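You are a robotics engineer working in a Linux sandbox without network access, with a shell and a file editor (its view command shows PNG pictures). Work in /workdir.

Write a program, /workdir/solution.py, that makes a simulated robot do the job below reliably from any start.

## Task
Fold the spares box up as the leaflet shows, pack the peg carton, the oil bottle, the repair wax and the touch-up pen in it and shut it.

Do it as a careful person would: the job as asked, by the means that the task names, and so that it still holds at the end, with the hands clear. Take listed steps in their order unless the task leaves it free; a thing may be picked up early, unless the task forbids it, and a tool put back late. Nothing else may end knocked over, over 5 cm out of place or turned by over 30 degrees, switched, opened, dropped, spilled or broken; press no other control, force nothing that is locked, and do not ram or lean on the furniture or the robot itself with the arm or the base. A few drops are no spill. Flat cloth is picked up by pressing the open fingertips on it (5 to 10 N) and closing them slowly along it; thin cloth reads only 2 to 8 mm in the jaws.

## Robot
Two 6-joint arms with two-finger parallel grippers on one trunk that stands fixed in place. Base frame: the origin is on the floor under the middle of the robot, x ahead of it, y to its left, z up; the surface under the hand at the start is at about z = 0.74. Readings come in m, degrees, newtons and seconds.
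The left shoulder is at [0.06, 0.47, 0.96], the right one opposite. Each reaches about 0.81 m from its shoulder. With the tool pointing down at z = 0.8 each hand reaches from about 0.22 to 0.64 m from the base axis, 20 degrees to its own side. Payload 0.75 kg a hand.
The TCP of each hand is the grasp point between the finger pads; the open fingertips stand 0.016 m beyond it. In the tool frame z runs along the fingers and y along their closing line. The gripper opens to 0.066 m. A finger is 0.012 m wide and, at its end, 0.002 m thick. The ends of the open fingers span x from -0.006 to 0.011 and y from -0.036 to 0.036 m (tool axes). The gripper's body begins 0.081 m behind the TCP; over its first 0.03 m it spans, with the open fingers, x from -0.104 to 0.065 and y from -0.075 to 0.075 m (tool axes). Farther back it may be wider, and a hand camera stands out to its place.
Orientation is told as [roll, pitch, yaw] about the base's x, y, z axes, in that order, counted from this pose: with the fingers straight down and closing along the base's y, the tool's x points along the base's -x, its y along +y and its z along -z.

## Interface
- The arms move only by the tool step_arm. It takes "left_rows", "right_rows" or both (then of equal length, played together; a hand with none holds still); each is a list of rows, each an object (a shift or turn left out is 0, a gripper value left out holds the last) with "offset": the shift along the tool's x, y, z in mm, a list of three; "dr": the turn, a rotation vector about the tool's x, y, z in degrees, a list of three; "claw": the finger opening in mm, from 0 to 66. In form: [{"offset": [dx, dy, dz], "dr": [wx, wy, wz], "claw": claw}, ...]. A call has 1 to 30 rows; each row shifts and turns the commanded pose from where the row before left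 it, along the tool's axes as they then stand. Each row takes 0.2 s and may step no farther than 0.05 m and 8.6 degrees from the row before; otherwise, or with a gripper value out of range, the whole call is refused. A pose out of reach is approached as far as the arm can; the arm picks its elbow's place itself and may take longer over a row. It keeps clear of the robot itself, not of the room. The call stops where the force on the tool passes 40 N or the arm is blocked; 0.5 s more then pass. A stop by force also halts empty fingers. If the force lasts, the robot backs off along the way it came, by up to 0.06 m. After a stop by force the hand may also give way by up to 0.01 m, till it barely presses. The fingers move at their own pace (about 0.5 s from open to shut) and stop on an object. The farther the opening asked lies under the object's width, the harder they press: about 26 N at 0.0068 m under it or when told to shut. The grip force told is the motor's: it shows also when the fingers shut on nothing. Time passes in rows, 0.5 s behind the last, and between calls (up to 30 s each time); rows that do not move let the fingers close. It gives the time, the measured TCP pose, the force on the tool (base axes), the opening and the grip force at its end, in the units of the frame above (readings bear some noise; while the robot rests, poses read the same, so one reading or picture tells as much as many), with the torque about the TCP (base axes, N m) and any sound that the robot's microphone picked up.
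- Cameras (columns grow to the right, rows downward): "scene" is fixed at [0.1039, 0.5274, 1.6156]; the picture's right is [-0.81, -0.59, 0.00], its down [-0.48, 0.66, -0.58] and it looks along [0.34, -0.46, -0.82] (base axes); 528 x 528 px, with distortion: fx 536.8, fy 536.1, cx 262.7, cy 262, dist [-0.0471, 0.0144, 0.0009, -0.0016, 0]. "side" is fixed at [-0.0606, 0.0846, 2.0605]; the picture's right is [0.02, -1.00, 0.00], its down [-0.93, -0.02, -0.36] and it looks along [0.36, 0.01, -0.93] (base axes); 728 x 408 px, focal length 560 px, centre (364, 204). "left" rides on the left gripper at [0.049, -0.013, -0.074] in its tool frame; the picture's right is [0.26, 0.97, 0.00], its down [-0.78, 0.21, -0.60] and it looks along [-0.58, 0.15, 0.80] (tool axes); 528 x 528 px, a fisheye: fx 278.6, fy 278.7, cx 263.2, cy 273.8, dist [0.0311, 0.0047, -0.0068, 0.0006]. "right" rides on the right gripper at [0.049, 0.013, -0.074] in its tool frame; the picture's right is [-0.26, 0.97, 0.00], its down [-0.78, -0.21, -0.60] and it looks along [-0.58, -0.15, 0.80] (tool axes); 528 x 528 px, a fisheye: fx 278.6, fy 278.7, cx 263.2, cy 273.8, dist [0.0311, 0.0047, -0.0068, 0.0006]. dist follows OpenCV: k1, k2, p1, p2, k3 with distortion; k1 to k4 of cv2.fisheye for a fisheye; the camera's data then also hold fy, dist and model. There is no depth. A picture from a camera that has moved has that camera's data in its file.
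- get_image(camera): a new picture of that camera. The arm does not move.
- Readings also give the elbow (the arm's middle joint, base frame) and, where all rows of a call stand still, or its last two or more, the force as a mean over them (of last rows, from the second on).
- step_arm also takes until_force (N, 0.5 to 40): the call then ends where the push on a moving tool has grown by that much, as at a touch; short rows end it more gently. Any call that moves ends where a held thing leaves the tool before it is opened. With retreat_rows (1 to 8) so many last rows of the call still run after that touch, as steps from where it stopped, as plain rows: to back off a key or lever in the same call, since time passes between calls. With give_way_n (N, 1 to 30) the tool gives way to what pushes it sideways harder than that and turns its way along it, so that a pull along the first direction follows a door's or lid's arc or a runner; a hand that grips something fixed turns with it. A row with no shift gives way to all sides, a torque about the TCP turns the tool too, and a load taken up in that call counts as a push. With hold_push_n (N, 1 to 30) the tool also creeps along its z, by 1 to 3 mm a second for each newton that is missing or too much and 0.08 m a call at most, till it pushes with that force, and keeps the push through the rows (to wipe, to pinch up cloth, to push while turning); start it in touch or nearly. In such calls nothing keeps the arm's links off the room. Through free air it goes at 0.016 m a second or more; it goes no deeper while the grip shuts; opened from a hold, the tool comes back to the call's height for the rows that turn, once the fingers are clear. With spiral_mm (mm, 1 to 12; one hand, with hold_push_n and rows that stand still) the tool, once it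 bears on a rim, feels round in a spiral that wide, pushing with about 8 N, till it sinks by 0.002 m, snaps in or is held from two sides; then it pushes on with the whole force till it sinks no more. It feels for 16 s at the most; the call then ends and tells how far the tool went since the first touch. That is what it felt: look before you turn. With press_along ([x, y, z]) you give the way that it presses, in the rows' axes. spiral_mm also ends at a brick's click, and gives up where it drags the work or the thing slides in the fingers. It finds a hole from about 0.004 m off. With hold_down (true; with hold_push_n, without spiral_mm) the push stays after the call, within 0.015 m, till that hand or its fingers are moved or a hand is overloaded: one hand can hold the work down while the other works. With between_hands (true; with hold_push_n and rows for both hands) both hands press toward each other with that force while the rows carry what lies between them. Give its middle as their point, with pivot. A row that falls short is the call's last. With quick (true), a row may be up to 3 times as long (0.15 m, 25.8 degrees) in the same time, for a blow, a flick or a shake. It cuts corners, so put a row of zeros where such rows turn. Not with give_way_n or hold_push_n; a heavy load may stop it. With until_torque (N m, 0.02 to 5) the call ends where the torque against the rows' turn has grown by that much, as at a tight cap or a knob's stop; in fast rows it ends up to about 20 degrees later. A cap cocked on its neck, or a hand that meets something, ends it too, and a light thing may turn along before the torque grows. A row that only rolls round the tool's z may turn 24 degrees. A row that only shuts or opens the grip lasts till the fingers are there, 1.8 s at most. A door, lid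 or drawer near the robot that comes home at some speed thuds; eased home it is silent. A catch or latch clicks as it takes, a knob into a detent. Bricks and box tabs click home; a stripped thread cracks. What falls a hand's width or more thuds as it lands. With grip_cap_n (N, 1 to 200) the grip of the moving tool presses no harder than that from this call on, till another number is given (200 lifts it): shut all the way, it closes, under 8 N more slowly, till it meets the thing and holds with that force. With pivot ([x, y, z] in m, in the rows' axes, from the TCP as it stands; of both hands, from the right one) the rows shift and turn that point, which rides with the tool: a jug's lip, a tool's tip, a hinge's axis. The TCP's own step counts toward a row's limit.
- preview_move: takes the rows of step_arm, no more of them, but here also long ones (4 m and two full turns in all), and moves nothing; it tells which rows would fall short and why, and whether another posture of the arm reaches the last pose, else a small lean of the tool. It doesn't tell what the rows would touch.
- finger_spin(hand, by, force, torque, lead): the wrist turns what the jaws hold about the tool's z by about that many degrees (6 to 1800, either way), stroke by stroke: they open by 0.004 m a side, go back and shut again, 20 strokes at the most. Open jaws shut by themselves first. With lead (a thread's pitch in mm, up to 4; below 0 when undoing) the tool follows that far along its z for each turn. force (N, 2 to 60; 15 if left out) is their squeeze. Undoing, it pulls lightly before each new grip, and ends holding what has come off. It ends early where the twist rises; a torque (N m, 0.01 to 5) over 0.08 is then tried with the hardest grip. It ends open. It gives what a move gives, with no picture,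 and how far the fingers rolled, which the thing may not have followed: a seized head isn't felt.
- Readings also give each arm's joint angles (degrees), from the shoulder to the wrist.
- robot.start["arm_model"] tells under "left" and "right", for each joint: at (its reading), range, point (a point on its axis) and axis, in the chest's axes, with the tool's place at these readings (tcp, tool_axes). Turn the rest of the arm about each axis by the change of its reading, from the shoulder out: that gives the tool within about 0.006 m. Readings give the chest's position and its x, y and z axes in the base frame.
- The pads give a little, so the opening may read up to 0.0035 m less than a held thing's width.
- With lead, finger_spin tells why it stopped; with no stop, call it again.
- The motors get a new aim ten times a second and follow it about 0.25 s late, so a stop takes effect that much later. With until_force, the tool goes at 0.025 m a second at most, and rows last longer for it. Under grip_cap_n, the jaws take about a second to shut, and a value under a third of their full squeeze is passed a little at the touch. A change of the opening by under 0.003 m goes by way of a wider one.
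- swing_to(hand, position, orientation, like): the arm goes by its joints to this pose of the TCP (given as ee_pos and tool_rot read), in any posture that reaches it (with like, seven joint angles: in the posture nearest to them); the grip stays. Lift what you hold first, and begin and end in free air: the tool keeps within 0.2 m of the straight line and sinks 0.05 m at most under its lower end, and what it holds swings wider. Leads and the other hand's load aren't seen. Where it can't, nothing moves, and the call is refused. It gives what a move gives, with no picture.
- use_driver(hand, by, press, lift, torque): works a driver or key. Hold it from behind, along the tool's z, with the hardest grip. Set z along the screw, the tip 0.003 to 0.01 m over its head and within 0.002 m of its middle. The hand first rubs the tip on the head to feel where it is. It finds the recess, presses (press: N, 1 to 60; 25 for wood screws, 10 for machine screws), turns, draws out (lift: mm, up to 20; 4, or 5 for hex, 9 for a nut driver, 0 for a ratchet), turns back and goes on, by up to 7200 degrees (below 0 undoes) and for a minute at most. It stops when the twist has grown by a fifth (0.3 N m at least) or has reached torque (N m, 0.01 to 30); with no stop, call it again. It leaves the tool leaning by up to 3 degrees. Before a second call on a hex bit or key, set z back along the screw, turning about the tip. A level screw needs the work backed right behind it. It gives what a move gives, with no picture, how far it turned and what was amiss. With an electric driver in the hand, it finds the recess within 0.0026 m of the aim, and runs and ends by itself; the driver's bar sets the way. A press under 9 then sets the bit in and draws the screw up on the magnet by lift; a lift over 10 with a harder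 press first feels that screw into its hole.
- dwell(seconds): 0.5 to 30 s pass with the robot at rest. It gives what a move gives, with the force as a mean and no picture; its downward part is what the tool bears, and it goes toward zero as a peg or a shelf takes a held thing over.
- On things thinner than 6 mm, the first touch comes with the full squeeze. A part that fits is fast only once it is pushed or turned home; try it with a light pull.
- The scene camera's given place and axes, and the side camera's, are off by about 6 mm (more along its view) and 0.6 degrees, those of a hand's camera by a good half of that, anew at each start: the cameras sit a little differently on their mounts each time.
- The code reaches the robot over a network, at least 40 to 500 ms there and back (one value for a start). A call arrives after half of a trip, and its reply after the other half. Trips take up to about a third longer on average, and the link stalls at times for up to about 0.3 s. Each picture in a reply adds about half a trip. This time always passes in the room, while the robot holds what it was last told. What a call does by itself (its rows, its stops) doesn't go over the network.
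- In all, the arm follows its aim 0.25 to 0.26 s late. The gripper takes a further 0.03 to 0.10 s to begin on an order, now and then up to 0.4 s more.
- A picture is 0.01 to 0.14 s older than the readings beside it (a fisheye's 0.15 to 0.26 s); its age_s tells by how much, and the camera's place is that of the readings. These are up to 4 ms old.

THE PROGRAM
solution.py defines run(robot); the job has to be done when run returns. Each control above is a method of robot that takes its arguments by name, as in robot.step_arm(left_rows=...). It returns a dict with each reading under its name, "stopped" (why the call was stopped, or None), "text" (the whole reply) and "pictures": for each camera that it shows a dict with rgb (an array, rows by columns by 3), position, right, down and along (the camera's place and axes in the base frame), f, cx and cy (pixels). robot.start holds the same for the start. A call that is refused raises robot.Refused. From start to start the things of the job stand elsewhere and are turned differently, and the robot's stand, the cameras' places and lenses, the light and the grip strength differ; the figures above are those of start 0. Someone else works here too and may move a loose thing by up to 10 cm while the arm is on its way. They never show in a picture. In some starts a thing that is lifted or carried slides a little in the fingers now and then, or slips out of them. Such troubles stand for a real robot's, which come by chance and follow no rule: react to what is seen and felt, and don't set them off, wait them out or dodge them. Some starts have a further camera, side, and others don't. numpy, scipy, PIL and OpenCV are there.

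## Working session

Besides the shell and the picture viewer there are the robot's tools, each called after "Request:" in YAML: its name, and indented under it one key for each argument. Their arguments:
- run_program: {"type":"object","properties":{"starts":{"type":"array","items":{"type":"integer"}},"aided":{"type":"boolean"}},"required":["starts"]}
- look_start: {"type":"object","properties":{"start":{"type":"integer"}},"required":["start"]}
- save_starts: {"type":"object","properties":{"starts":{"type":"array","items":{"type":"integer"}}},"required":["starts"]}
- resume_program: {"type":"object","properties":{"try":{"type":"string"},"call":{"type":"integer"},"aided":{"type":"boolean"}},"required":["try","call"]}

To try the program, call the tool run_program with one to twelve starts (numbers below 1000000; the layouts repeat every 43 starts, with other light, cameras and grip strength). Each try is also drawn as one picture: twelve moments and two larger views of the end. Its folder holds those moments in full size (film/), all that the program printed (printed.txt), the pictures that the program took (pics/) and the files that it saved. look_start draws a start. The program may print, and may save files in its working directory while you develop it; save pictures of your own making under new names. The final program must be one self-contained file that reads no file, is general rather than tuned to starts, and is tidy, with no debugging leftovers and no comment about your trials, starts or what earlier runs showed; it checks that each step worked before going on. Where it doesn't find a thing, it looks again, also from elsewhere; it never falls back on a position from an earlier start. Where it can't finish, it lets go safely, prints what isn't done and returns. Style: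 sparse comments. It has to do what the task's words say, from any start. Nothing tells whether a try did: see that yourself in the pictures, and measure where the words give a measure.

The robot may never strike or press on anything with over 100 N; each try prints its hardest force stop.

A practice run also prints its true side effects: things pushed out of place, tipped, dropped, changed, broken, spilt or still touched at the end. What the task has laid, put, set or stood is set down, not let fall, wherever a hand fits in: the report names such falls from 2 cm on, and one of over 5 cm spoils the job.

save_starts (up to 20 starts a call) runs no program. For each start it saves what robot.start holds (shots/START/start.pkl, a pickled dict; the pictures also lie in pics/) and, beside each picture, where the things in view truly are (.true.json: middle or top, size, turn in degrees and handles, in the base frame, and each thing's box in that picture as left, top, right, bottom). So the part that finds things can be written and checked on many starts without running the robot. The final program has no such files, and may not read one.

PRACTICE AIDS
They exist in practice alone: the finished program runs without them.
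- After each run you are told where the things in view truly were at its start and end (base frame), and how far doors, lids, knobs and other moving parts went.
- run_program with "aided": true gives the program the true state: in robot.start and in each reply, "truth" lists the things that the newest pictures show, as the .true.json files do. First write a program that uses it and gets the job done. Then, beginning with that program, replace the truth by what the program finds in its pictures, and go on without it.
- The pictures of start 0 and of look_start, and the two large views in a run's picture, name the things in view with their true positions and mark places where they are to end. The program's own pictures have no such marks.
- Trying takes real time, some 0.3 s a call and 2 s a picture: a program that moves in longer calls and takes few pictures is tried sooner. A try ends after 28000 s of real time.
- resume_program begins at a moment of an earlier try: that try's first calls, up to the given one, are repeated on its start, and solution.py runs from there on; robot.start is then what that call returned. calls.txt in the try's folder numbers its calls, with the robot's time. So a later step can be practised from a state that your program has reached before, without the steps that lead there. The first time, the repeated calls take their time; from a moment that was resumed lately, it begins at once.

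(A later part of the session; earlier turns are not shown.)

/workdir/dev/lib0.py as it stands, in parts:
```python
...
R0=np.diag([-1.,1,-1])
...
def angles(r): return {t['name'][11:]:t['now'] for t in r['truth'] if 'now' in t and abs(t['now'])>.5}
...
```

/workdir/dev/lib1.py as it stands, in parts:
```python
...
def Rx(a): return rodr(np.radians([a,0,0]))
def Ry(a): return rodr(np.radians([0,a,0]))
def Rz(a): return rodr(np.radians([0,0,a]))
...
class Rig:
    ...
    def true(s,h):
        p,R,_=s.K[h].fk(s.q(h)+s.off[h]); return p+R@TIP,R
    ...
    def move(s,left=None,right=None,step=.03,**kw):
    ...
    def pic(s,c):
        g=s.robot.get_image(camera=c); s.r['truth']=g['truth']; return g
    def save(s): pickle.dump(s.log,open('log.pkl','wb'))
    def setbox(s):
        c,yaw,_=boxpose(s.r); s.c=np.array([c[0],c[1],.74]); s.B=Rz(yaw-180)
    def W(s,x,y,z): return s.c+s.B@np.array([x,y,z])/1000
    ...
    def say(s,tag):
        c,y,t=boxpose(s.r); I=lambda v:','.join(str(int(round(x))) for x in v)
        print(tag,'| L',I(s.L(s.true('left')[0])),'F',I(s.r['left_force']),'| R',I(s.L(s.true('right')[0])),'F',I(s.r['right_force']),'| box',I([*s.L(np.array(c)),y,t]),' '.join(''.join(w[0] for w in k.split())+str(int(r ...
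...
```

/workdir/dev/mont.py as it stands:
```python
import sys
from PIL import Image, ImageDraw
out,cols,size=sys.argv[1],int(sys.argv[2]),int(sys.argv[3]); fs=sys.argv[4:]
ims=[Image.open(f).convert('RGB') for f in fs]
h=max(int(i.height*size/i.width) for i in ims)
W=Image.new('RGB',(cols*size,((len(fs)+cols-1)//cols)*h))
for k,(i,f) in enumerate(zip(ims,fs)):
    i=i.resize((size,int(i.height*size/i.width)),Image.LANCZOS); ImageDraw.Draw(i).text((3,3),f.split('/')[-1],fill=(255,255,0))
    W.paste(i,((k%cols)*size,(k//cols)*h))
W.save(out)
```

Request:
run_program:
  starts: [0]
  aided: true

```text
start 0: the program ran to its end; ended at 19 s after 6 calls; force stops 0; side effects: spares is still touched; picture: runs/013_start0/film.png
truly, at the start (base frame, m): spares box middle [0.433, 0.044, 0.741], turned 166.0 degrees; peg carton middle [0.334, 0.289, 0.753], turned -97.0 degrees; spares box inside top [0.433, 0.042, 0.743], turned 166.0 degrees; oil bottle middle [0.425, 0.281, 0.753], turned -155.0 degrees; repair wax middle [0.241, 0.292, 0.751], turned -103.0 degrees; touch-up pen middle [0.543, 0.294, 0.748], turned 3.0 degrees; screw-in leg middle [0.35, 0.462, 0.789], turned -90.0 degrees; screw-in leg middle [0.35, 0.375, 0.789], turned -90.0 degrees; spares box right back ear middle [0.297, -0.025, 0.741], turned to 0.0 degrees (shut 90.0, open 0.0); spares box right side middle [0.321, 0.072, 0.741], turned to 0.0 degrees (shut 90.0, open 0.0); screw-in leg middle [0.26, 0.462, 0.789], turned -90.0 degrees; screw-in leg middle [0.26, 0.375, 0.789], turned -90.0 degrees; spares box right lid wing middle [0.283, -0.124, 0.741], turned to 0.0 degrees (shut 90.0, open 0.0); spares box back wall middle [0.409, -0.054, 0.741], turned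 to -0.0 degrees (shut 90.0, open 0.0); orange locking pin middle [0.44, 0.465, 0.759], turned -90.0 degrees; orange locking pin middle [0.44, 0.415, 0.759], turned -90.0 degrees
truly, at the end (base frame, m): spares box middle [0.432, 0.048, 0.741], turned 166.0 degrees; peg carton middle [0.334, 0.289, 0.753], turned -97.0 degrees; spares box inside top [0.432, 0.046, 0.743], turned 166.0 degrees; oil bottle middle [0.425, 0.281, 0.753], turned -155.0 degrees; repair wax middle [0.241, 0.292, 0.751], turned -103.0 degrees; touch-up pen middle [0.543, 0.294, 0.748], turned 3.0 degrees; spares box right side middle [0.32, 0.075, 0.742], turned to 0.2 degrees (shut 90.0, open 0.0); spares box right back ear middle [0.296, -0.022, 0.742], turned to 0.4 degrees (shut 90.0, open 0.0); spares box right front ear middle [0.344, 0.174, 0.742], turned to 0.0 degrees (shut 90.0, open 0.0); spares box back wall middle [0.408, -0.05, 0.741], turned to 0.0 degrees (shut 90.0, open 0.0); spares box front wall middle [0.456, 0.146, 0.742], turned to 0.2 degrees (shut 90.0, open 0.0); spares box wall top middle [0.462, 0.172, 0.742], turned to -0.0 degrees (shut 90.0, open 0.0); spares box inner wall middle [0.469, 0.198, 0.742], turned to -0.0 degrees (shut 90.0, open 0.0); screw-in leg middle [0.35, 0.462, 0.789], turned -90.0 degrees; spares box right lid wing middle [0.282, -0.121, 0.742], turned to 0.0 degrees (shut 90.0, open 0.0); screw-in leg middle [0.35, 0.375, 0.789], turned -90.0 degrees
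truly, parts that move: spares box right back ear turns from 90 (shut) to 0 (open) degrees: 0 at the start, 0 to 0.4 on the way, 0.4 at the end; spares box right side turns from 90 (shut) to 0 (open) degrees: 0 at the start, 0 to 0.2 on the way, 0.2 at the end; spares box right lid wing turns from 90 (shut) to 0 (open) degrees: 0 at the start, 0 to 0 on the way, 0 at the end; spares box back wall turns from 90 (shut) to 0 (open) degrees: -0 at the start, -0 to 0.1 on the way, 0 at the end; spares box right front ear turns from 90 (shut) to 0 (open) degrees: -0 at the start, -0 to -0 on the way, 0 at the end; spares box front wall turns from 90 (shut) to 0 (open) degrees: -0 at the start, -0 to 0.2 on the way, 0.2 at the end; spares box wall top turns from 90 (shut) to 0 (open) degrees: -0 at the start, -0 to -0 on the way, -0 at the end; spares box inner wall turns from 90 (shut) to 0 (open) degrees: 0 at the start, 0 to 0 on the way, -0 at the end
[-0.18, 0.55, 0.19]
down | L -183,361,239 F 0,0,0 | R -111,-2,2 F -1,-4,24 | box 0,0,1,166,0 
pinch | L -183,361,239 F 0,-1,0 | R -112,-2,2 F -4,-5,27 | box -3,1,1,166,0 
0.0605 9.3
0.0308 0.1 [-0.01, -0.26, 0.06] rock | L -183,361,239 F 1,-1,0 | R -100,-5,10 F 2,1,15 | box -8,-1,1,167,0 
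  !! right hand out of reach, approached as far as the arm can row 1 (row 1: the arm can't take that pose from this posture; short by 0.0 m and 4.0 degrees)
open | L -183,361,239 F 0,0,0 | R -109,-1,18 F -3,-1,5 | box -2,4,1,166,0
```

```bash
cd /workdir && cat dev/lib0.py dev/kin.py dev/lib1.py > solution.py; cat >> solution.py <<'E'
def run(robot):
    g=Rig(robot,dict(right=[0.2,0.2,-0.3,-0.2,0,1.0],left=[-0.9,-0.4,0.3,2.7,-0.2,-1.4])); g.setbox(); W=g.W; B=g.B
    Rl=lambda sc:B@Ry(-sc)@Rx(-33)@Rz(-90)@R0
    EY=lambda R:R[:,1]*np.sign(R[:,1]@B[:,0])
    RL=Rl(2.8); RR=B@Ry(-25)@Rx(28)@Rz(90)@R0; ey=EY(RR)
    def tip(x,z): return W(x,-40,z+3)+ey*g.claw['right']/2000
    g.move(left=[dict(p=W(-112,150,200),R=RL),dict(p=W(-112,45,30))],right=[dict(p=W(-125,-80,200),R=RR),dict(p=tip(-155,20))])
    g.pic('right')
    g.move(left=[dict(p=W(-112,45,4),step=.006),dict(F=[0,0,-10],n=3)],right=[dict(p=tip(-155,2),step=.005)]); print(g.r['left_wrist_torque']); g.say('down')
    g.move(left=[dict(c=40,F=[0,0,-10],n=4)],grip_cap_n=7); g.say('pinch'); print(g.r['left_grip_width'],g.r['left_finger_force'])
    w=g.r['left_grip_width']; piv=g.true('left')[0]+EY(RL)*w/2; g.setbox()
    g.move(left=[dict(p=piv-EY(Rl(a))*w/2,R=Rl(a),F=[0,0,-10]) for a in [1,-1,-3,-5]]); print(g.r['left_grip_width'],g.r['left_wrist_torque']); g.say('rock')
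    g.move(right=[dict(p=tip(-128,1),step=.004)]); g.say('under')
    g.move(left=[dict(c=66,F=[0,0,-10],n=3)],right=[dict(p=tip(-122,8),step=.003)],grip_cap_n=200); g.say('open')
    def arc(a): return dict(p=tip(-91.5-34*np.cos(np.radians(a)),0+32*np.sin(np.radians(a))),F=B@[3,0,0])
    for a in [20,30,40,50,60,75]:
        g.move(right=[arc(a)],step=.003); print(g.r['left_wrist_torque'],end=' '); g.say(f'arc {a}')
    g.pic('scene');g.pic('right')
    g.move(right=[dict(p=tip(-150,3))],step=.005); g.say('back')
    if angles(g.r).get('right side',0)<3: return
    g.move(left=[dict(p=W(-112,45,70)),dict(p=W(10,45,70),R=B@Rx(-40)@Rz(-90)@R0),dict(p=W(10,45,30))])
    g.move(left=[dict(p=W(10,45,8)),dict(F=[0,0,-8],n=3)],step=.008); g.setbox()
    for a in [90,110,130,150,170]:
        g.move(right=[arc(b) for b in range(5,a+1,5)]); g.say(f'arc {a}')
        g.move(right=[dict(p=arc(b)['p']) for b in range(a,9,-10)]+[dict(p=tip(-140,8))]); g.say(f'  back')
    g.r=robot.dwell(seconds=10); g.say('10s')
    g.r=robot.dwell(seconds=30); g.say('30s')
    g.pic('right');g.pic('scene');g.pic('left')
    g.save()
E
```

```text
(no output)
```

Request:
run_program:
  starts: [0]
  aided: true

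```text
start 0: the program ran to its end; ended at 33 s after 16 calls; force stops 0; side effects: spares is still touched; picture: runs/014_start0/film.png
truly, at the start (base frame, m): spares box middle [0.433, 0.044, 0.741], turned 166.0 degrees; peg carton middle [0.334, 0.289, 0.753], turned -97.0 degrees; spares box inside top [0.433, 0.042, 0.743], turned 166.0 degrees; oil bottle middle [0.425, 0.281, 0.753], turned -155.0 degrees; repair wax middle [0.241, 0.292, 0.751], turned -103.0 degrees; touch-up pen middle [0.543, 0.294, 0.748], turned 3.0 degrees; screw-in leg middle [0.35, 0.462, 0.789], turned -90.0 degrees; screw-in leg middle [0.35, 0.375, 0.789], turned -90.0 degrees; spares box right back ear middle [0.297, -0.025, 0.741], turned to 0.0 degrees (shut 90.0, open 0.0); spares box right side middle [0.321, 0.072, 0.741], turned to 0.0 degrees (shut 90.0, open 0.0); screw-in leg middle [0.26, 0.462, 0.789], turned -90.0 degrees; screw-in leg middle [0.26, 0.375, 0.789], turned -90.0 degrees; spares box right lid wing middle [0.283, -0.124, 0.741], turned to 0.0 degrees (shut 90.0, open 0.0); spares box back wall middle [0.409, -0.054, 0.741], turned to -0.0 degrees (shut 90.0, open 0.0); orange locking pin middle [0.44, 0.465, 0.759], turned -90.0 degrees; orange locking pin middle [0.44, 0.415, 0.759], turned -90.0 degrees
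truly, at the end (base frame, m): spares box middle [0.434, 0.043, 0.741], turned 165.0 degrees; peg carton middle [0.334, 0.289, 0.753], turned -97.0 degrees; spares box inside top [0.434, 0.042, 0.743], turned 165.0 degrees; oil bottle middle [0.425, 0.281, 0.753], turned -155.0 degrees; repair wax middle [0.241, 0.292, 0.751], turned -103.0 degrees; touch-up pen middle [0.543, 0.294, 0.748], turned 3.0 degrees; spares box right front ear middle [0.348, 0.172, 0.742], turned to 0.0 degrees (shut 90.0, open 0.0); spares box right side middle [0.322, 0.073, 0.741], turned to 0.0 degrees (shut 90.0, open 0.0); spares box right back ear middle [0.297, -0.024, 0.742], turned to 0.0 degrees (shut 90.0, open 0.0); spares box front wall middle [0.46, 0.141, 0.742], turned to 0.1 degrees (shut 90.0, open 0.0); spares box wall top middle [0.467, 0.167, 0.742], turned to -0.0 degrees (shut 90.0, open 0.0); spares box back wall middle [0.408, -0.054, 0.742], turned to 0.0 degrees (shut 90.0, open 0.0); spares box inner wall middle [0.473, 0.193, 0.742], turned to -0.0 degrees (shut 90.0, open 0.0); spares box right lid wing middle [0.281, -0.123, 0.742], turned to 0.1 degrees (shut 90.0, open 0.0); spares box lid middle [0.384, -0.146, 0.742], turned to -0.0 degrees (shut 90.0, open 0.0); spares box left front ear middle [0.572, 0.113, 0.742], turned to 0.1 degrees (shut 90.0, open 0.0)
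truly, parts that move: spares box right back ear turns from 90 (shut) to 0 (open) degrees: 0 at the start, 0 to 0 on the way, 0 at the end; spares box right side turns from 90 (shut) to 0 (open) degrees: 0 at the start, 0 to 0 on the way, 0 at the end; spares box right lid wing turns from 90 (shut) to 0 (open) degrees: 0 at the start, 0 to 0.1 on the way, 0.1 at the end; spares box back wall turns from 90 (shut) to 0 (open) degrees: -0 at the start, -0 to -0 on the way, 0 at the end; spares box right front ear turns from 90 (shut) to 0 (open) degrees: -0 at the start, -0 to -0 on the way, 0 at the end; spares box front wall turns from 90 (shut) to 0 (open) degrees: -0 at the start, -0 to 0.1 on the way, 0.1 at the end; spares box wall top turns from 90 (shut) to 0 (open) degrees: -0 at the start, -0 to -0 on the way, -0 at the end; spares box inner wall turns from 90 (shut) to 0 (open) degrees: 0 at the start, 0 to 0 on the way, -0 at the end
[0.56, 1.06, -0.46]
down | L -112,47,5 F -8,13,30 | R -127,-38,20 F -1,-3,1 | box 0,0,1,166,0 
pinch | L -112,47,5 F -8,12,31 | R -128,-37,21 F -1,-1,2 | box 0,0,1,166,0 
0.0647 4.6
0.0484 [-0.11, -0.41, -0.08]
rock | L -107,49,8 F 1,-3,12 | R -128,-36,21 F 0,-2,0 | box -2,2,1,166,0 
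under | L -106,51,8 F 3,-3,11 | R -103,-37,19 F -1,-2,2 | box -4,3,1,166,0 
open | L -111,49,9 F -6,3,17 | R -92,-36,30 F 0,1,-3 | box 1,0,1,165,0 
[-0.11, -0.47, 0.09] arc 20 | L -111,49,9 F -4,2,17 | R -78,-40,34 F 1,3,-2 | box 1,0,1,165,0 
[-0.11, -0.5, 0.05] arc 30 | L -111,49,9 F -4,2,18 | R -73,-42,38 F 0,1,-3 | box 1,0,1,165,0 
[-0.1, -0.46, 0.06] arc 40 | L -111,49,9 F -3,2,17 | R -71,-43,40 F 1,1,-2 | box 1,-1,1,165,0 
[-0.11, -0.45, 0.03] arc 50 | L -111,49,9 F -3,3,17 | R -66,-44,45 F 0,1,-3 | box 1,-1,1,165,0 
[-0.12, -0.46, 0.06] arc 60 | L -111,49,9 F -4,2,16 | R -60,-45,47 F 0,0,-2 | box 1,-1,1,165,0 
[-0.11, -0.43, 0.02] arc 75 | L -111,49,9 F -3,2,16 | R -53,-44,51 F 0,1,-2 | box 1,-1,1,165,0 
back | L -110,49,9 F -4,2,17 | R -119,-41,20 F 1,-1,2 | box 1,-1,1,165,0
```

```bash
cd /workdir; ls; ls runs; wc -l dev/*.py
```

```text
dev
pics
runs
shots
solution.py
start0
v
002_start0
003_start0
003_start11
003_start16
003_start9
004_start16
005_start16
006_start0
007_start0
008_start0
009_start0
010_start0
011_start0
012_start0
013_start0
014_start0
   62 dev/fit0.py
   23 dev/hand.py
   30 dev/kin.py
   45 dev/lib0.py
   57 dev/lib1.py
   10 dev/mont.py
   33 dev/u.py
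  260 total
```

```bash
cd /workdir; cat dev/lib0.py dev/kin.py dev/lib1.py; tail -n 60 solution.py
```

```text
import time, json, pickle, os
import numpy as np, cv2
from scipy.spatial.transform import Rotation as Rot
R0=np.diag([-1.,1,-1])
np.set_printoptions(precision=4,suppress=True,linewidth=160)
def rpy2R(r): return Rot.from_euler('xyz',r,degrees=True).as_matrix()@R0
def R2rpy(R): return Rot.from_matrix(R@R0).as_euler('xyz',degrees=True)
def pose(r,h): return np.array(r[h+'_ee_pos']),rpy2R(r[h+'_tool_rot'])
def rows_to(p,R,p1,R1,n=None,claw=None):
    rv=Rot.from_matrix(R.T@R1).as_rotvec()
    n=max(n or 1,int(np.ceil(np.linalg.norm(p1-p)/.04)),int(np.ceil(np.degrees(np.linalg.norm(rv))/8)))
    rows=[]
    for i in range(n):
        Ri=R@Rot.from_rotvec(rv*i/n).as_matrix()
        row={'offset':list(map(float,Ri.T@(p1-p)/n*1000)),'dr':list(map(float,np.degrees(rv)/n))}
        if claw is not None: row['claw']=claw
        rows.append(row)
    return rows
class Bot:
    def __init__(s,robot):
        s.robot=robot; s.r=robot.start; s.cmd={h:pose(s.r,h) for h in('left','right')}; s.log=[]
    def go(s,left=None,right=None,n=None,claw={},**kw):
        T={h:t for h,t in(('left',left),('right',right)) if t is not None}
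        n=max(len(rows_to(*s.cmd[h],np.array(t[0],float),t[1],n)) for h,t in T.items())
        a={h+'_rows':rows_to(*s.cmd[h],np.array(t[0],float),t[1],n,claw.get(h)) for h,t in T.items()}
        s.r=s.robot.step_arm(**a,**kw)
        for h,t in T.items(): s.cmd[h]=(np.array(t[0],float),t[1])
        if s.r['stopped']: print('STOP',s.r['stopped'])
        s.rec('go'); return s.r
    def path(s,h,pts,R=None,**kw):
        p,Rc=s.cmd[h]; rows=[]
        for q in pts:
            rows+=rows_to(p,Rc,np.array(q),Rc); p=np.array(q)
        s.r=s.robot.step_arm(**{h+'_rows':rows},**kw); s.cmd[h]=(p,Rc)
        if s.r['stopped']: print('STOP',s.r['stopped'])
        s.rec('path'); return s.r
    def rec(s,tag):
        s.log.append(dict(tag=tag,cmd=dict(s.cmd),r={k:v for k,v in s.r.items() if k!='pictures'}))
    def pic(s,c):
        g=s.robot.get_image(camera=c); s.log.append(dict(tag='pic',cam=c,pic=g['pictures'][c],truth=g.get('truth'),r={k:v for k,v in s.r.items() if k!='pictures'})); return g
    def save(s): pickle.dump(s.log,open('log.pkl','wb'))
def angles(r): return {t['name'][11:]:t['now'] for t in r['truth'] if 'now' in t and abs(t['now'])>.5}
def boxpose(r):
    for t in r['truth']:
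        if t['name']=='spares box': return t['centre'],t['yaw'],t['tilt']
import numpy as np
from scipy.spatial.transform import Rotation as Rot
J6=[0,1,3,4,5,6]
def rodr(v):
    t=np.linalg.norm(v)
    if t<1e-12: return np.eye(3)
    k=v/t; K=np.array([[0,-k[2],k[1]],[k[2],0,-k[0]],[-k[1],k[0],0]])
    return np.eye(3)+np.sin(t)*K+(1-np.cos(t))*K@K
class Kin:
    def __init__(s,start,h):
        m=start['arm_model'][h]; c=np.array([0,0,.96])
        s.at=np.radians(np.array(m['at'])[J6]); s.pt=np.array(m['point'])[J6]+c
        s.ax=np.array(m['axis'])[J6]; s.ax/=np.linalg.norm(s.ax,axis=1)[:,None]
        s.tcp=np.array(m['tcp'])+c; s.R=Rot.from_matrix(np.array(m['tool_axes']).T).as_matrix()
    def fk(s,q,full=False):
        R=np.eye(3); t=np.zeros(3); P=[];A=[]
        for i in range(6):
            P.append(R@s.pt[i]+t); A.append(R@s.ax[i])
            Ri=rodr(s.ax[i]*(q[i]-s.at[i])); t=t+R@(s.pt[i]-Ri@s.pt[i]); R=R@Ri
        p=R@s.tcp+t; A=np.array(A); P=np.array(P)
        J=np.vstack([np.cross(A,p-P).T,A.T])
        if full: return p,R@s.R,J,P,A
        return p,R@s.R,J
    def ik(s,p,R,q):
        q=q.copy()
        for _ in range(20):
            p1,R1,J=s.fk(q); e=np.r_[p-p1,Rot.from_matrix(R@R1.T).as_rotvec()]
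            q+=np.linalg.solve(J.T@J+1e-7*np.eye(6),J.T@e)
            if np.abs(e).max()<1e-7: break
        return q
TIP=np.array([.0025,0,.016])
def unit(v): v=np.array(v,float); return v/np.linalg.norm(v)
def frame(z,y):
    z=unit(z); y=np.array(y,float); y=unit(y-z*(y@z)); return np.c_[np.cross(y,z),y,z]
def Rx(a): return rodr(np.radians([a,0,0]))
def Ry(a): return rodr(np.radians([0,a,0]))
def Rz(a): return rodr(np.radians([0,0,a]))
FR=np.radians([.2,.92,.45,.25,.3,.3]); SAG=np.radians([0,.3,0,0,.15,0])
KP=np.array([55,265,240,40,125,10.])
class Rig:
    def __init__(s,robot,off,model=None):
        s.robot=robot; s.r=robot.start; s.log=[]; H=('left','right')
        s.K={h:Kin(model or s.r,h) for h in H}; s.off={h:np.radians(off[h]) for h in H}
        s.cmd={h:pose(s.r,h) for h in H}; s.qd={h:s.q(h)+s.off[h] for h in H}; s.dir={h:np.zeros(6) for h in H}
        s.qc={h:s.q(h) for h in H}; s.claw={h:66 for h in H}; s.F={h:np.zeros(3) for h in H}
    def q(s,h): return s.K[h].ik(*pose(s.r,h),np.radians(np.array(s.r[h+'_joint angles'])[J6]))
    def true(s,h):
        p,R,_=s.K[h].fk(s.q(h)+s.off[h]); return p+R@TIP,R
    def want(s,h):
        p,R,_=s.K[h].fk(s.qd[h]); return p+R@TIP,R
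    def rows(s,h,ways,step):
        rows=[]
        for w in ways:
            p0,Ra=s.want(h); p1=w.get('p',p0); R1=w.get('R',Ra); rv=Rot.from_matrix(Ra.T@R1).as_rotvec(); F0=s.F[h]; F1=np.array(w.get('F',[0,0,0]),float); c0=s.claw[h]; c1=w.get('c',c0)
            n=max(w.get('n',1),int(np.ceil(np.linalg.norm(p1-p0)/w.get('step',step))),int(np.ceil(np.degrees(np.linalg.norm(rv))/6.5)))
            for i in range(1,n+1):
                R=Ra@rodr(rv*i/n); p=p0+(p1-p0)*i/n-R@TIP
                q=s.K[h].ik(p,R,s.qd[h]); pp,_,J=s.K[h].fk(q)
                assert np.linalg.norm(pp-p)<1e-4 and q[2]>np.radians(8),(h,p,np.degrees(q))
                s.dir[h]=np.clip(s.dir[h]+(q-s.qd[h])/np.radians(.25),-1,1); s.qd[h]=q
                F=F0+(F1-F0)*i/n; qc=q-s.off[h]+FR*s.dir[h]-SAG+J.T@np.r_[F,np.cross(R@TIP,F)]/KP; s.qc[h]=qc
                pc,Rc,_=s.K[h].fk(qc); pa,Rb=s.cmd[h]
                rows.append({'offset':(Rb.T@(pc-pa)*1000).tolist(),'dr':np.degrees(Rot.from_matrix(Rb.T@Rc).as_rotvec()).tolist(),'claw':float(c1)}); s.cmd[h]=(pc,Rc)
            s.F[h]=F1; s.claw[h]=c1
        return rows
    def move(s,left=None,right=None,step=.03,**kw):
        a={h+'_rows':s.rows(h,w,step) for h,w in(('left',left),('right',right)) if w}
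        n=max(map(len,a.values()))
        for v in a.values(): v+=[{'offset':[0,0,0]}]*(n-len(v))
        for i in range(0,n,30):
            s.r=s.robot.step_arm(**{k:v[i:i+30] for k,v in a.items()},**kw)
            for k,v in s.r.items():
                if (k not in s.robot.start and 'allow' not in k and 'mean' not in k) or (k=='stopped' and v): print('  !!',k,v)
        s.log.append(dict(tag='go',qc=dict(s.qc),qd=dict(s.qd),r={k:v for k,v in s.r.items() if k!='pictures'}))
        return s.r
    def pic(s,c):
        g=s.robot.get_image(camera=c); s.r['truth']=g['truth']; return g
    def save(s): pickle.dump(s.log,open('log.pkl','wb'))
    def setbox(s):
        c,yaw,_=boxpose(s.r); s.c=np.array([c[0],c[1],.74]); s.B=Rz(yaw-180)
    def W(s,x,y,z): return s.c+s.B@np.array([x,y,z])/1000
    def L(s,p): return (s.B.T@(p-s.c)*1000).round(1)
    def say(s,tag):
        c,y,t=boxpose(s.r); I=lambda v:','.join(str(int(round(x))) for x in v)
        print(tag,'| L',I(s.L(s.true('left')[0])),'F',I(s.r['left_force']),'| R',I(s.L(s.true('right')[0])),'F',I(s.r['right_force']),'| box',I([*s.L(np.array(c)),y,t]),' '.join(''.join(w[0] for w in k.split())+str(int(round(v))) for k,v in sorted(angles(s.r).items())))
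    def relax(s,h,**w):
        s.qd[h]=s.q(h)+s.off[h]; s.dir[h]=np.zeros(6); s.F[h]=np.zeros(3)
                R=Ra@rodr(rv*i/n); p=p0+(p1-p0)*i/n-R@TIP
                q=s.K[h].ik(p,R,s.qd[h]); pp,_,J=s.K[h].fk(q)
                assert np.linalg.norm(pp-p)<1e-4 and q[2]>np.radians(8),(h,p,np.degrees(q))
                s.dir[h]=np.clip(s.dir[h]+(q-s.qd[h])/np.radians(.25),-1,1); s.qd[h]=q
                F=F0+(F1-F0)*i/n; qc=q-s.off[h]+FR*s.dir[h]-SAG+J.T@np.r_[F,np.cross(R@TIP,F)]/KP; s.qc[h]=qc
                pc,Rc,_=s.K[h].fk(qc); pa,Rb=s.cmd[h]
                rows.append({'offset':(Rb.T@(pc-pa)*1000).tolist(),'dr':np.degrees(Rot.from_matrix(Rb.T@Rc).as_rotvec()).tolist(),'claw':float(c1)}); s.cmd[h]=(pc,Rc)
            s.F[h]=F1; s.claw[h]=c1
        return rows
    def move(s,left=None,right=None,step=.03,**kw):
        a={h+'_rows':s.rows(h,w,step) for h,w in(('left',left),('right',right)) if w}
        n=max(map(len,a.values()))
        for v in a.values(): v+=[{'offset':[0,0,0]}]*(n-len(v))
        for i in range(0,n,30):
            s.r=s.robot.step_arm(**{k:v[i:i+30] for k,v in a.items()},**kw)
            for k,v in s.r.items():
                if (k not in s.robot.start and 'allow' not in k and 'mean' not in k) or (k=='stopped' and v): print('  !!',k,v)
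        s.log.append(dict(tag='go',qc=dict(s.qc),qd=dict(s.qd),r={k:v for k,v in s.r.items() if k!='pictures'}))
        return s.r
    def pic(s,c):
        g=s.robot.get_image(camera=c); s.r['truth']=g['truth']; return g
    def save(s): pickle.dump(s.log,open('log.pkl','wb'))
    def setbox(s):
        c,yaw,_=boxpose(s.r); s.c=np.array([c[0],c[1],.74]); s.B=Rz(yaw-180)
    def W(s,x,y,z): return s.c+s.B@np.array([x,y,z])/1000
    def L(s,p): return (s.B.T@(p-s.c)*1000).round(1)
    def say(s,tag):
        c,y,t=boxpose(s.r); I=lambda v:','.join(str(int(round(x))) for x in v)
        print(tag,'| L',I(s.L(s.true('left')[0])),'F',I(s.r['left_force']),'| R',I(s.L(s.true('right')[0])),'F',I(s.r['right_force']),'| box',I([*s.L(np.array(c)),y,t]),' '.join(''.join(w[0] for w in k.split())+str(int(round(v))) for k,v in sorted(angles(s.r).items())))
    def relax(s,h,**w):
        s.qd[h]=s.q(h)+s.off[h]; s.dir[h]=np.zeros(6); s.F[h]=np.zeros(3)
def run(robot):
    g=Rig(robot,dict(right=[0.2,0.2,-0.3,-0.2,0,1.0],left=[-0.9,-0.4,0.3,2.7,-0.2,-1.4])); g.setbox(); W=g.W; B=g.B
    Rl=lambda sc:B@Ry(-sc)@Rx(-33)@Rz(-90)@R0
    EY=lambda R:R[:,1]*np.sign(R[:,1]@B[:,0])
    RL=Rl(2.8); RR=B@Ry(-25)@Rx(28)@Rz(90)@R0; ey=EY(RR)
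    def tip(x,z): return W(x,-40,z+3)+ey*g.claw['right']/2000
    g.move(left=[dict(p=W(-112,150,200),R=RL),dict(p=W(-112,45,30))],right=[dict(p=W(-125,-80,200),R=RR),dict(p=tip(-155,20))])
    g.pic('right')
    g.move(left=[dict(p=W(-112,45,4),step=.006),dict(F=[0,0,-10],n=3)],right=[dict(p=tip(-155,2),step=.005)]); print(g.r['left_wrist_torque']); g.say('down')
    g.move(left=[dict(c=40,F=[0,0,-10],n=4)],grip_cap_n=7); g.say('pinch'); print(g.r['left_grip_width'],g.r['left_finger_force'])
    w=g.r['left_grip_width']; piv=g.true('left')[0]+EY(RL)*w/2; g.setbox()
    g.move(left=[dict(p=piv-EY(Rl(a))*w/2,R=Rl(a),F=[0,0,-10]) for a in [1,-1,-3,-5]]); print(g.r['left_grip_width'],g.r['left_wrist_torque']); g.say('rock')
    g.move(right=[dict(p=tip(-128,1),step=.004)]); g.say('under')
    g.move(left=[dict(c=66,F=[0,0,-10],n=3)],right=[dict(p=tip(-122,8),step=.003)],grip_cap_n=200); g.say('open')
    def arc(a): return dict(p=tip(-91.5-34*np.cos(np.radians(a)),0+32*np.sin(np.radians(a))),F=B@[3,0,0])
    for a in [20,30,40,50,60,75]:
        g.move(right=[arc(a)],step=.003); print(g.r['left_wrist_torque'],end=' '); g.say(f'arc {a}')
    g.pic('scene');g.pic('right')
    g.move(right=[dict(p=tip(-150,3))],step=.005); g.say('back')
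    if angles(g.r).get('right side',0)<3: return
    g.move(left=[dict(p=W(-112,45,70)),dict(p=W(10,45,70),R=B@Rx(-40)@Rz(-90)@R0),dict(p=W(10,45,30))])
    g.move(left=[dict(p=W(10,45,8)),dict(F=[0,0,-8],n=3)],step=.008); g.setbox()
    for a in [90,110,130,150,170]:
        g.move(right=[arc(b) for b in range(5,a+1,5)]); g.say(f'arc {a}')
        g.move(right=[dict(p=arc(b)['p']) for b in range(a,9,-10)]+[dict(p=tip(-140,8))]); g.say(f'  back')
    g.r=robot.dwell(seconds=10); g.say('10s')
    g.r=robot.dwell(seconds=30); g.say('30s')
    g.pic('right');g.pic('scene');g.pic('left')
    g.save()
```

```bash
cd /workdir; cat dev/hand.py dev/fit0.py dev/u.py; ls v pics; python3 dev/mont.py v/s0.png 2 700 start0/pics/000_scene.png start0/pics/000_right.png start0/pics/000_left.png start0/pics/000_side.png
```

```text
import numpy as np, itertools
from scipy.spatial import ConvexHull, cKDTree
def boxv(x,y,z): return np.array(list(itertools.product(x,y,z)),float)
def hulls(h,claw):
    f=np.vstack([boxv((-3,8),(0,2.5),(17,)),boxv((-20,16),(3,18),(-20,)),boxv((-31,25),(6,27),(-50,)),boxv((-22,17),(7,27),(-78,))])
    s=1 if h=='right' else -1
    d=np.array([[x,y,z] for x,z in[(-117,-118),(-100,-91),(-62,-110),(-78,-138)] for y in(-22,22)])
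    a=np.arange(8)*np.pi/4
    H=dict(f1=f+[0,claw/2,0],f2=(f+[0,claw/2,0])*[1,-1,1],rail=boxv((-20,15),(-75,75),(-103,-79)),motor=boxv((-35,20),(-25,25),(-135,-100)),neck=boxv((-70,-30),(-12,12),(-130,-110)),d405=d,cam=boxv((40,65),(13*s-11,13*s+11),(-97,-74)),
        wrist=np.array([[34*np.cos(t),34*np.sin(t),z] for t in a for z in(-135,-222)]))
    return {k:v/1000 for k,v in H.items()}
def cloud(v,step=.003):
    P=[]
    for t in v[ConvexHull(v).simplices]:
        n=int(max(np.linalg.norm(t-np.roll(t,1,0),axis=1))/step)+1
        w=np.array([(i,j,n-i-j) for i in range(n+1) for j in range(n+1-i)])/n; P.append(w@t)
    P=np.vstack(P); _,i=np.unique(np.round(P/step),axis=0,return_index=True); return np.vstack([P[i],v])
_C={}
def handcloud(h,claw,step=.003):
    k=(h,round(claw),step)
    if k not in _C:
        c={n:cloud(v,step) for n,v in hulls(h,claw).items()}; _C[k]=(np.vstack(list(c.values())),np.concatenate([[n]*len(v) for n,v in c.items()]))
    return _C[k]
from u import *; from kin import *; from lib0 import *
from scipy.optimize import least_squares
from scipy.ndimage import map_coordinates
half=[(0,-175.8),(31,-175.8),(35,-178.6),(65,-178.6),(69,-175.8),(85.8,-175.8),(88.8,-131.4),(88.8,-124.8),(92.5,-124.8),(94.5,-124.8),(94.5,-131.7),(127.5,-131.7),(137.6,-112.5),(137.6,-73.3),(139.8,-73.3),(139.8,73.3),(137.6,73.3),(137.6,109),(128,127.2),(94.5,127.2),(87.7,130),(96,132),(104,138),(116,151),(127.2,172),(127.2,245),(87.7,259.5),(87.7,267),(82,267),(71,307)]
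OUT=np.array(half+[(-x,y) for x,y in half[:0:-1]])/1000
def samples(poly,step=.004,minlen=.012):
    P=[];N=[];I=[]
    for i,(a,b) in enumerate(zip(poly,np.roll(poly,-1,0))):
        L=np.linalg.norm(b-a)
        if L<minlen: continue
        n=max(1,int((L-.004)/step)); d=(b-a)/L
        for t in (np.arange(n)+.5)/n: P.append(a+d*(.002+t*(L-.004))); N.append([d[1],-d[0]]); I.append(i)
    return np.array(P),np.array(N),np.array(I)
def moved(p,x,c):
    q=dict(p); R=rodr(x[3:]); q['position']=c+R@(p['position']-c)+x[:3]
    for k in('right','down','along'): q[k]=R@p[k]
    return q
def feat(rgb):
    f=cv2.GaussianBlur(rgb.astype(np.float32),(0,0),.7); return (f[...,0]-f[...,1]),f.sum(2)/3
def fit(p,c,yaw,tcp,out=OUT,x0=None):
    P,N,I=samples(out); a=np.radians(yaw); R=np.array([[np.cos(a),-np.sin(a)],[np.sin(a),np.cos(a)]])
    P=np.c_[P@R.T+c[:2],np.full(len(P),.743)]; N=np.c_[N@R.T,np.zeros(len(N))]
    F,V=feat(p['rgb']); x=np.zeros(6) if x0 is None else x0
    for rad in ([30,30,20,14,8,5,4,4] if x0 is None else [4,4]):
        q=moved(p,x,tcp); P[:,2]=np.where(((q['position']-P)*N).sum(1)>0,.740,.743)
        uv=project(q,P); t=project(q,P+np.cross(N,[0,0,1])*.001)-uv; n=np.c_[t[:,1],-t[:,0]]; n/=np.linalg.norm(n,axis=1)[:,None]
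        n*=np.sign(((project(q,P+N*.001)-uv)*n).sum(1))[:,None]
        s=np.arange(-rad-3,rad+3.1,.5); S=uv[:,None]+n[:,None]*s[None,:,None]
        f=map_coordinates(F,[S[...,1],S[...,0]],order=1,cval=0); v=map_coordinates(V,[S[...,1],S[...,0]],order=1,cval=0)
        g=f[:,4:-8]-f[:,8:-4]; fi=f[:,:-12]/(v[:,:-12]+5); fo=f[:,12:]/(v[:,12:]+5)
        g=np.where((fi>.12)&(fo<-.03)&(v[:,12:]>30)&(v[:,:-12]>45),g,0)
        k=g.argmax(1); ok=g.max(1)>8; ar=np.arange(len(k))
        W=np.stack([f[ar,k+6+j] for j in range(-6,7)],1); w=(W-W[:,-1:])/(W[:,:1]-W[:,-1:]+1e-6)
        d=s[6:-6][k]+(w.sum(1)-6.5)*.5
        tg=(uv+n*d[:,None])[ok]
        if ok.sum()<20: return None
        def res(x): return np.r_[((project(moved(p,x,tcp),P[ok])-tg)*n[ok]).sum(1),x[:3]/.01,x[3:]/.08]
        sol=least_squares(res,x,loss='cauchy',f_scale=max(.5,rad/6),x_scale=[.001]*3+[.01]*3,max_nfev=15); x=sol.x
    r=res(x)[:-6]; sc=((project(q,P+N*.001)-uv)*n).sum(1)[ok]
    return x,r,I[ok],P[ok],-r/sc,sol.jac[:-6].T@sol.jac[:-6]
if __name__=='__main__':
    np.set_printoptions(precision=1)
    acc=[];RES={}
    for s in [0,9,11,16]:
        L=pickle.load(open(f'/workdir/runs/003_start{s}/log.pkl','rb'))
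        for i,e in enumerate(L):
            if e['tag']!='pic': continue
            c,yaw,_=boxpose(e); h=e['cam']; tcp,Rt=pose(e['r'],h)
            o=fit(e['pic'],np.array(c),yaw,tcp)
            if o is None: continue
            x,r=o[:2]; RES[s,i]=o; continue
            if 0: print(s,h,x[:3]*1000,np.degrees(x[3:]),'tool',np.degrees(Rt.T@x[3:]),len(r),np.median(abs(r)).round(2),o[5][:3]*1000)
            if np.median(abs(r))<.5 and len(r)>120:
                im=rect(moved(e['pic'],x,tcp),c,yaw,(-.15,.15),(-.19,.32),.743,.0003).astype(np.float32)
                im[im.sum(2)<150]=np.nan
                if s==9 and len(acc)<14: acc.append(im.astype(np.float16))
    pickle.dump(RES,open('/tmp/res.pkl','wb'))
    raise SystemExit
    im=np.nan_to_num(np.nanmedian(np.array(acc),0)).astype(np.uint8)
    Image.fromarray(im).save('/workdir/v/tmpl.png')
    for x,y in OUT: cv2.circle(im,(int((y+.19)/.0003),int((x+.15)/.0003)),2,(0,0,255),-1)
    Image.fromarray(im).save('/workdir/v/a.png')
import json,glob,os,pickle,numpy as np,cv2
from PIL import Image
def load(s): return pickle.load(open(f'/workdir/shots/{s}/start.pkl','rb'))
def truth(s):
    th={}
    for f in glob.glob(f'/workdir/shots/{s}/pics/*.true.json'):
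        for t in json.load(open(f))['things']: th[t['name']]=t
    return th
def loadpic(path):
    p=json.load(open(path.replace('.png','.json')))
    for k in ['position','right','down','along','dist']:
        if k in p: p[k]=np.array(p[k],float)
    p['rgb']=np.array(Image.open(path).convert('RGB'))
    return p
def project(p,P):
    P=np.asarray(P,float); d=P-p['position']
    x,y,z=d@p['right'],d@p['down'],d@p['along']
    m=p.get('model'); k=p.get('dist')
    if m=='fisheye':
        r=np.hypot(x,y)+1e-12; t=np.arctan2(r,z); t2=t*t
        td=t*(1+t2*(k[0]+t2*(k[1]+t2*(k[2]+t2*k[3])))); a,b=x/r*td,y/r*td
    else:
        a,b=x/z,y/z
        if k is not None:
            r2=a*a+b*b; f=1+r2*(k[0]+r2*(k[1]+r2*k[4]))
            a,b=a*f+2*k[2]*a*b+k[3]*(r2+2*a*a),b*f+k[2]*(r2+2*b*b)+2*k[3]*a*b
    return np.stack([p['f']*a+p['cx'],p.get('fy',p['f'])*b+p['cy']],-1)
def rect(p,c,yaw,xr,yr,z,res):
    xs=np.arange(xr[0],xr[1],res); ys=np.arange(yr[0],yr[1],res)
    Y,X=np.meshgrid(ys,xs); a=np.radians(yaw)
    P=np.stack([c[0]+X*np.cos(a)-Y*np.sin(a),c[1]+X*np.sin(a)+Y*np.cos(a),np.full_like(X,z)],-1)
    uv=project(p,P).astype(np.float32)
    return cv2.remap(p['rgb'],uv[...,0],uv[...,1],cv2.INTER_CUBIC)
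pics:

v:
a.png
b.png
tmpl.png
```

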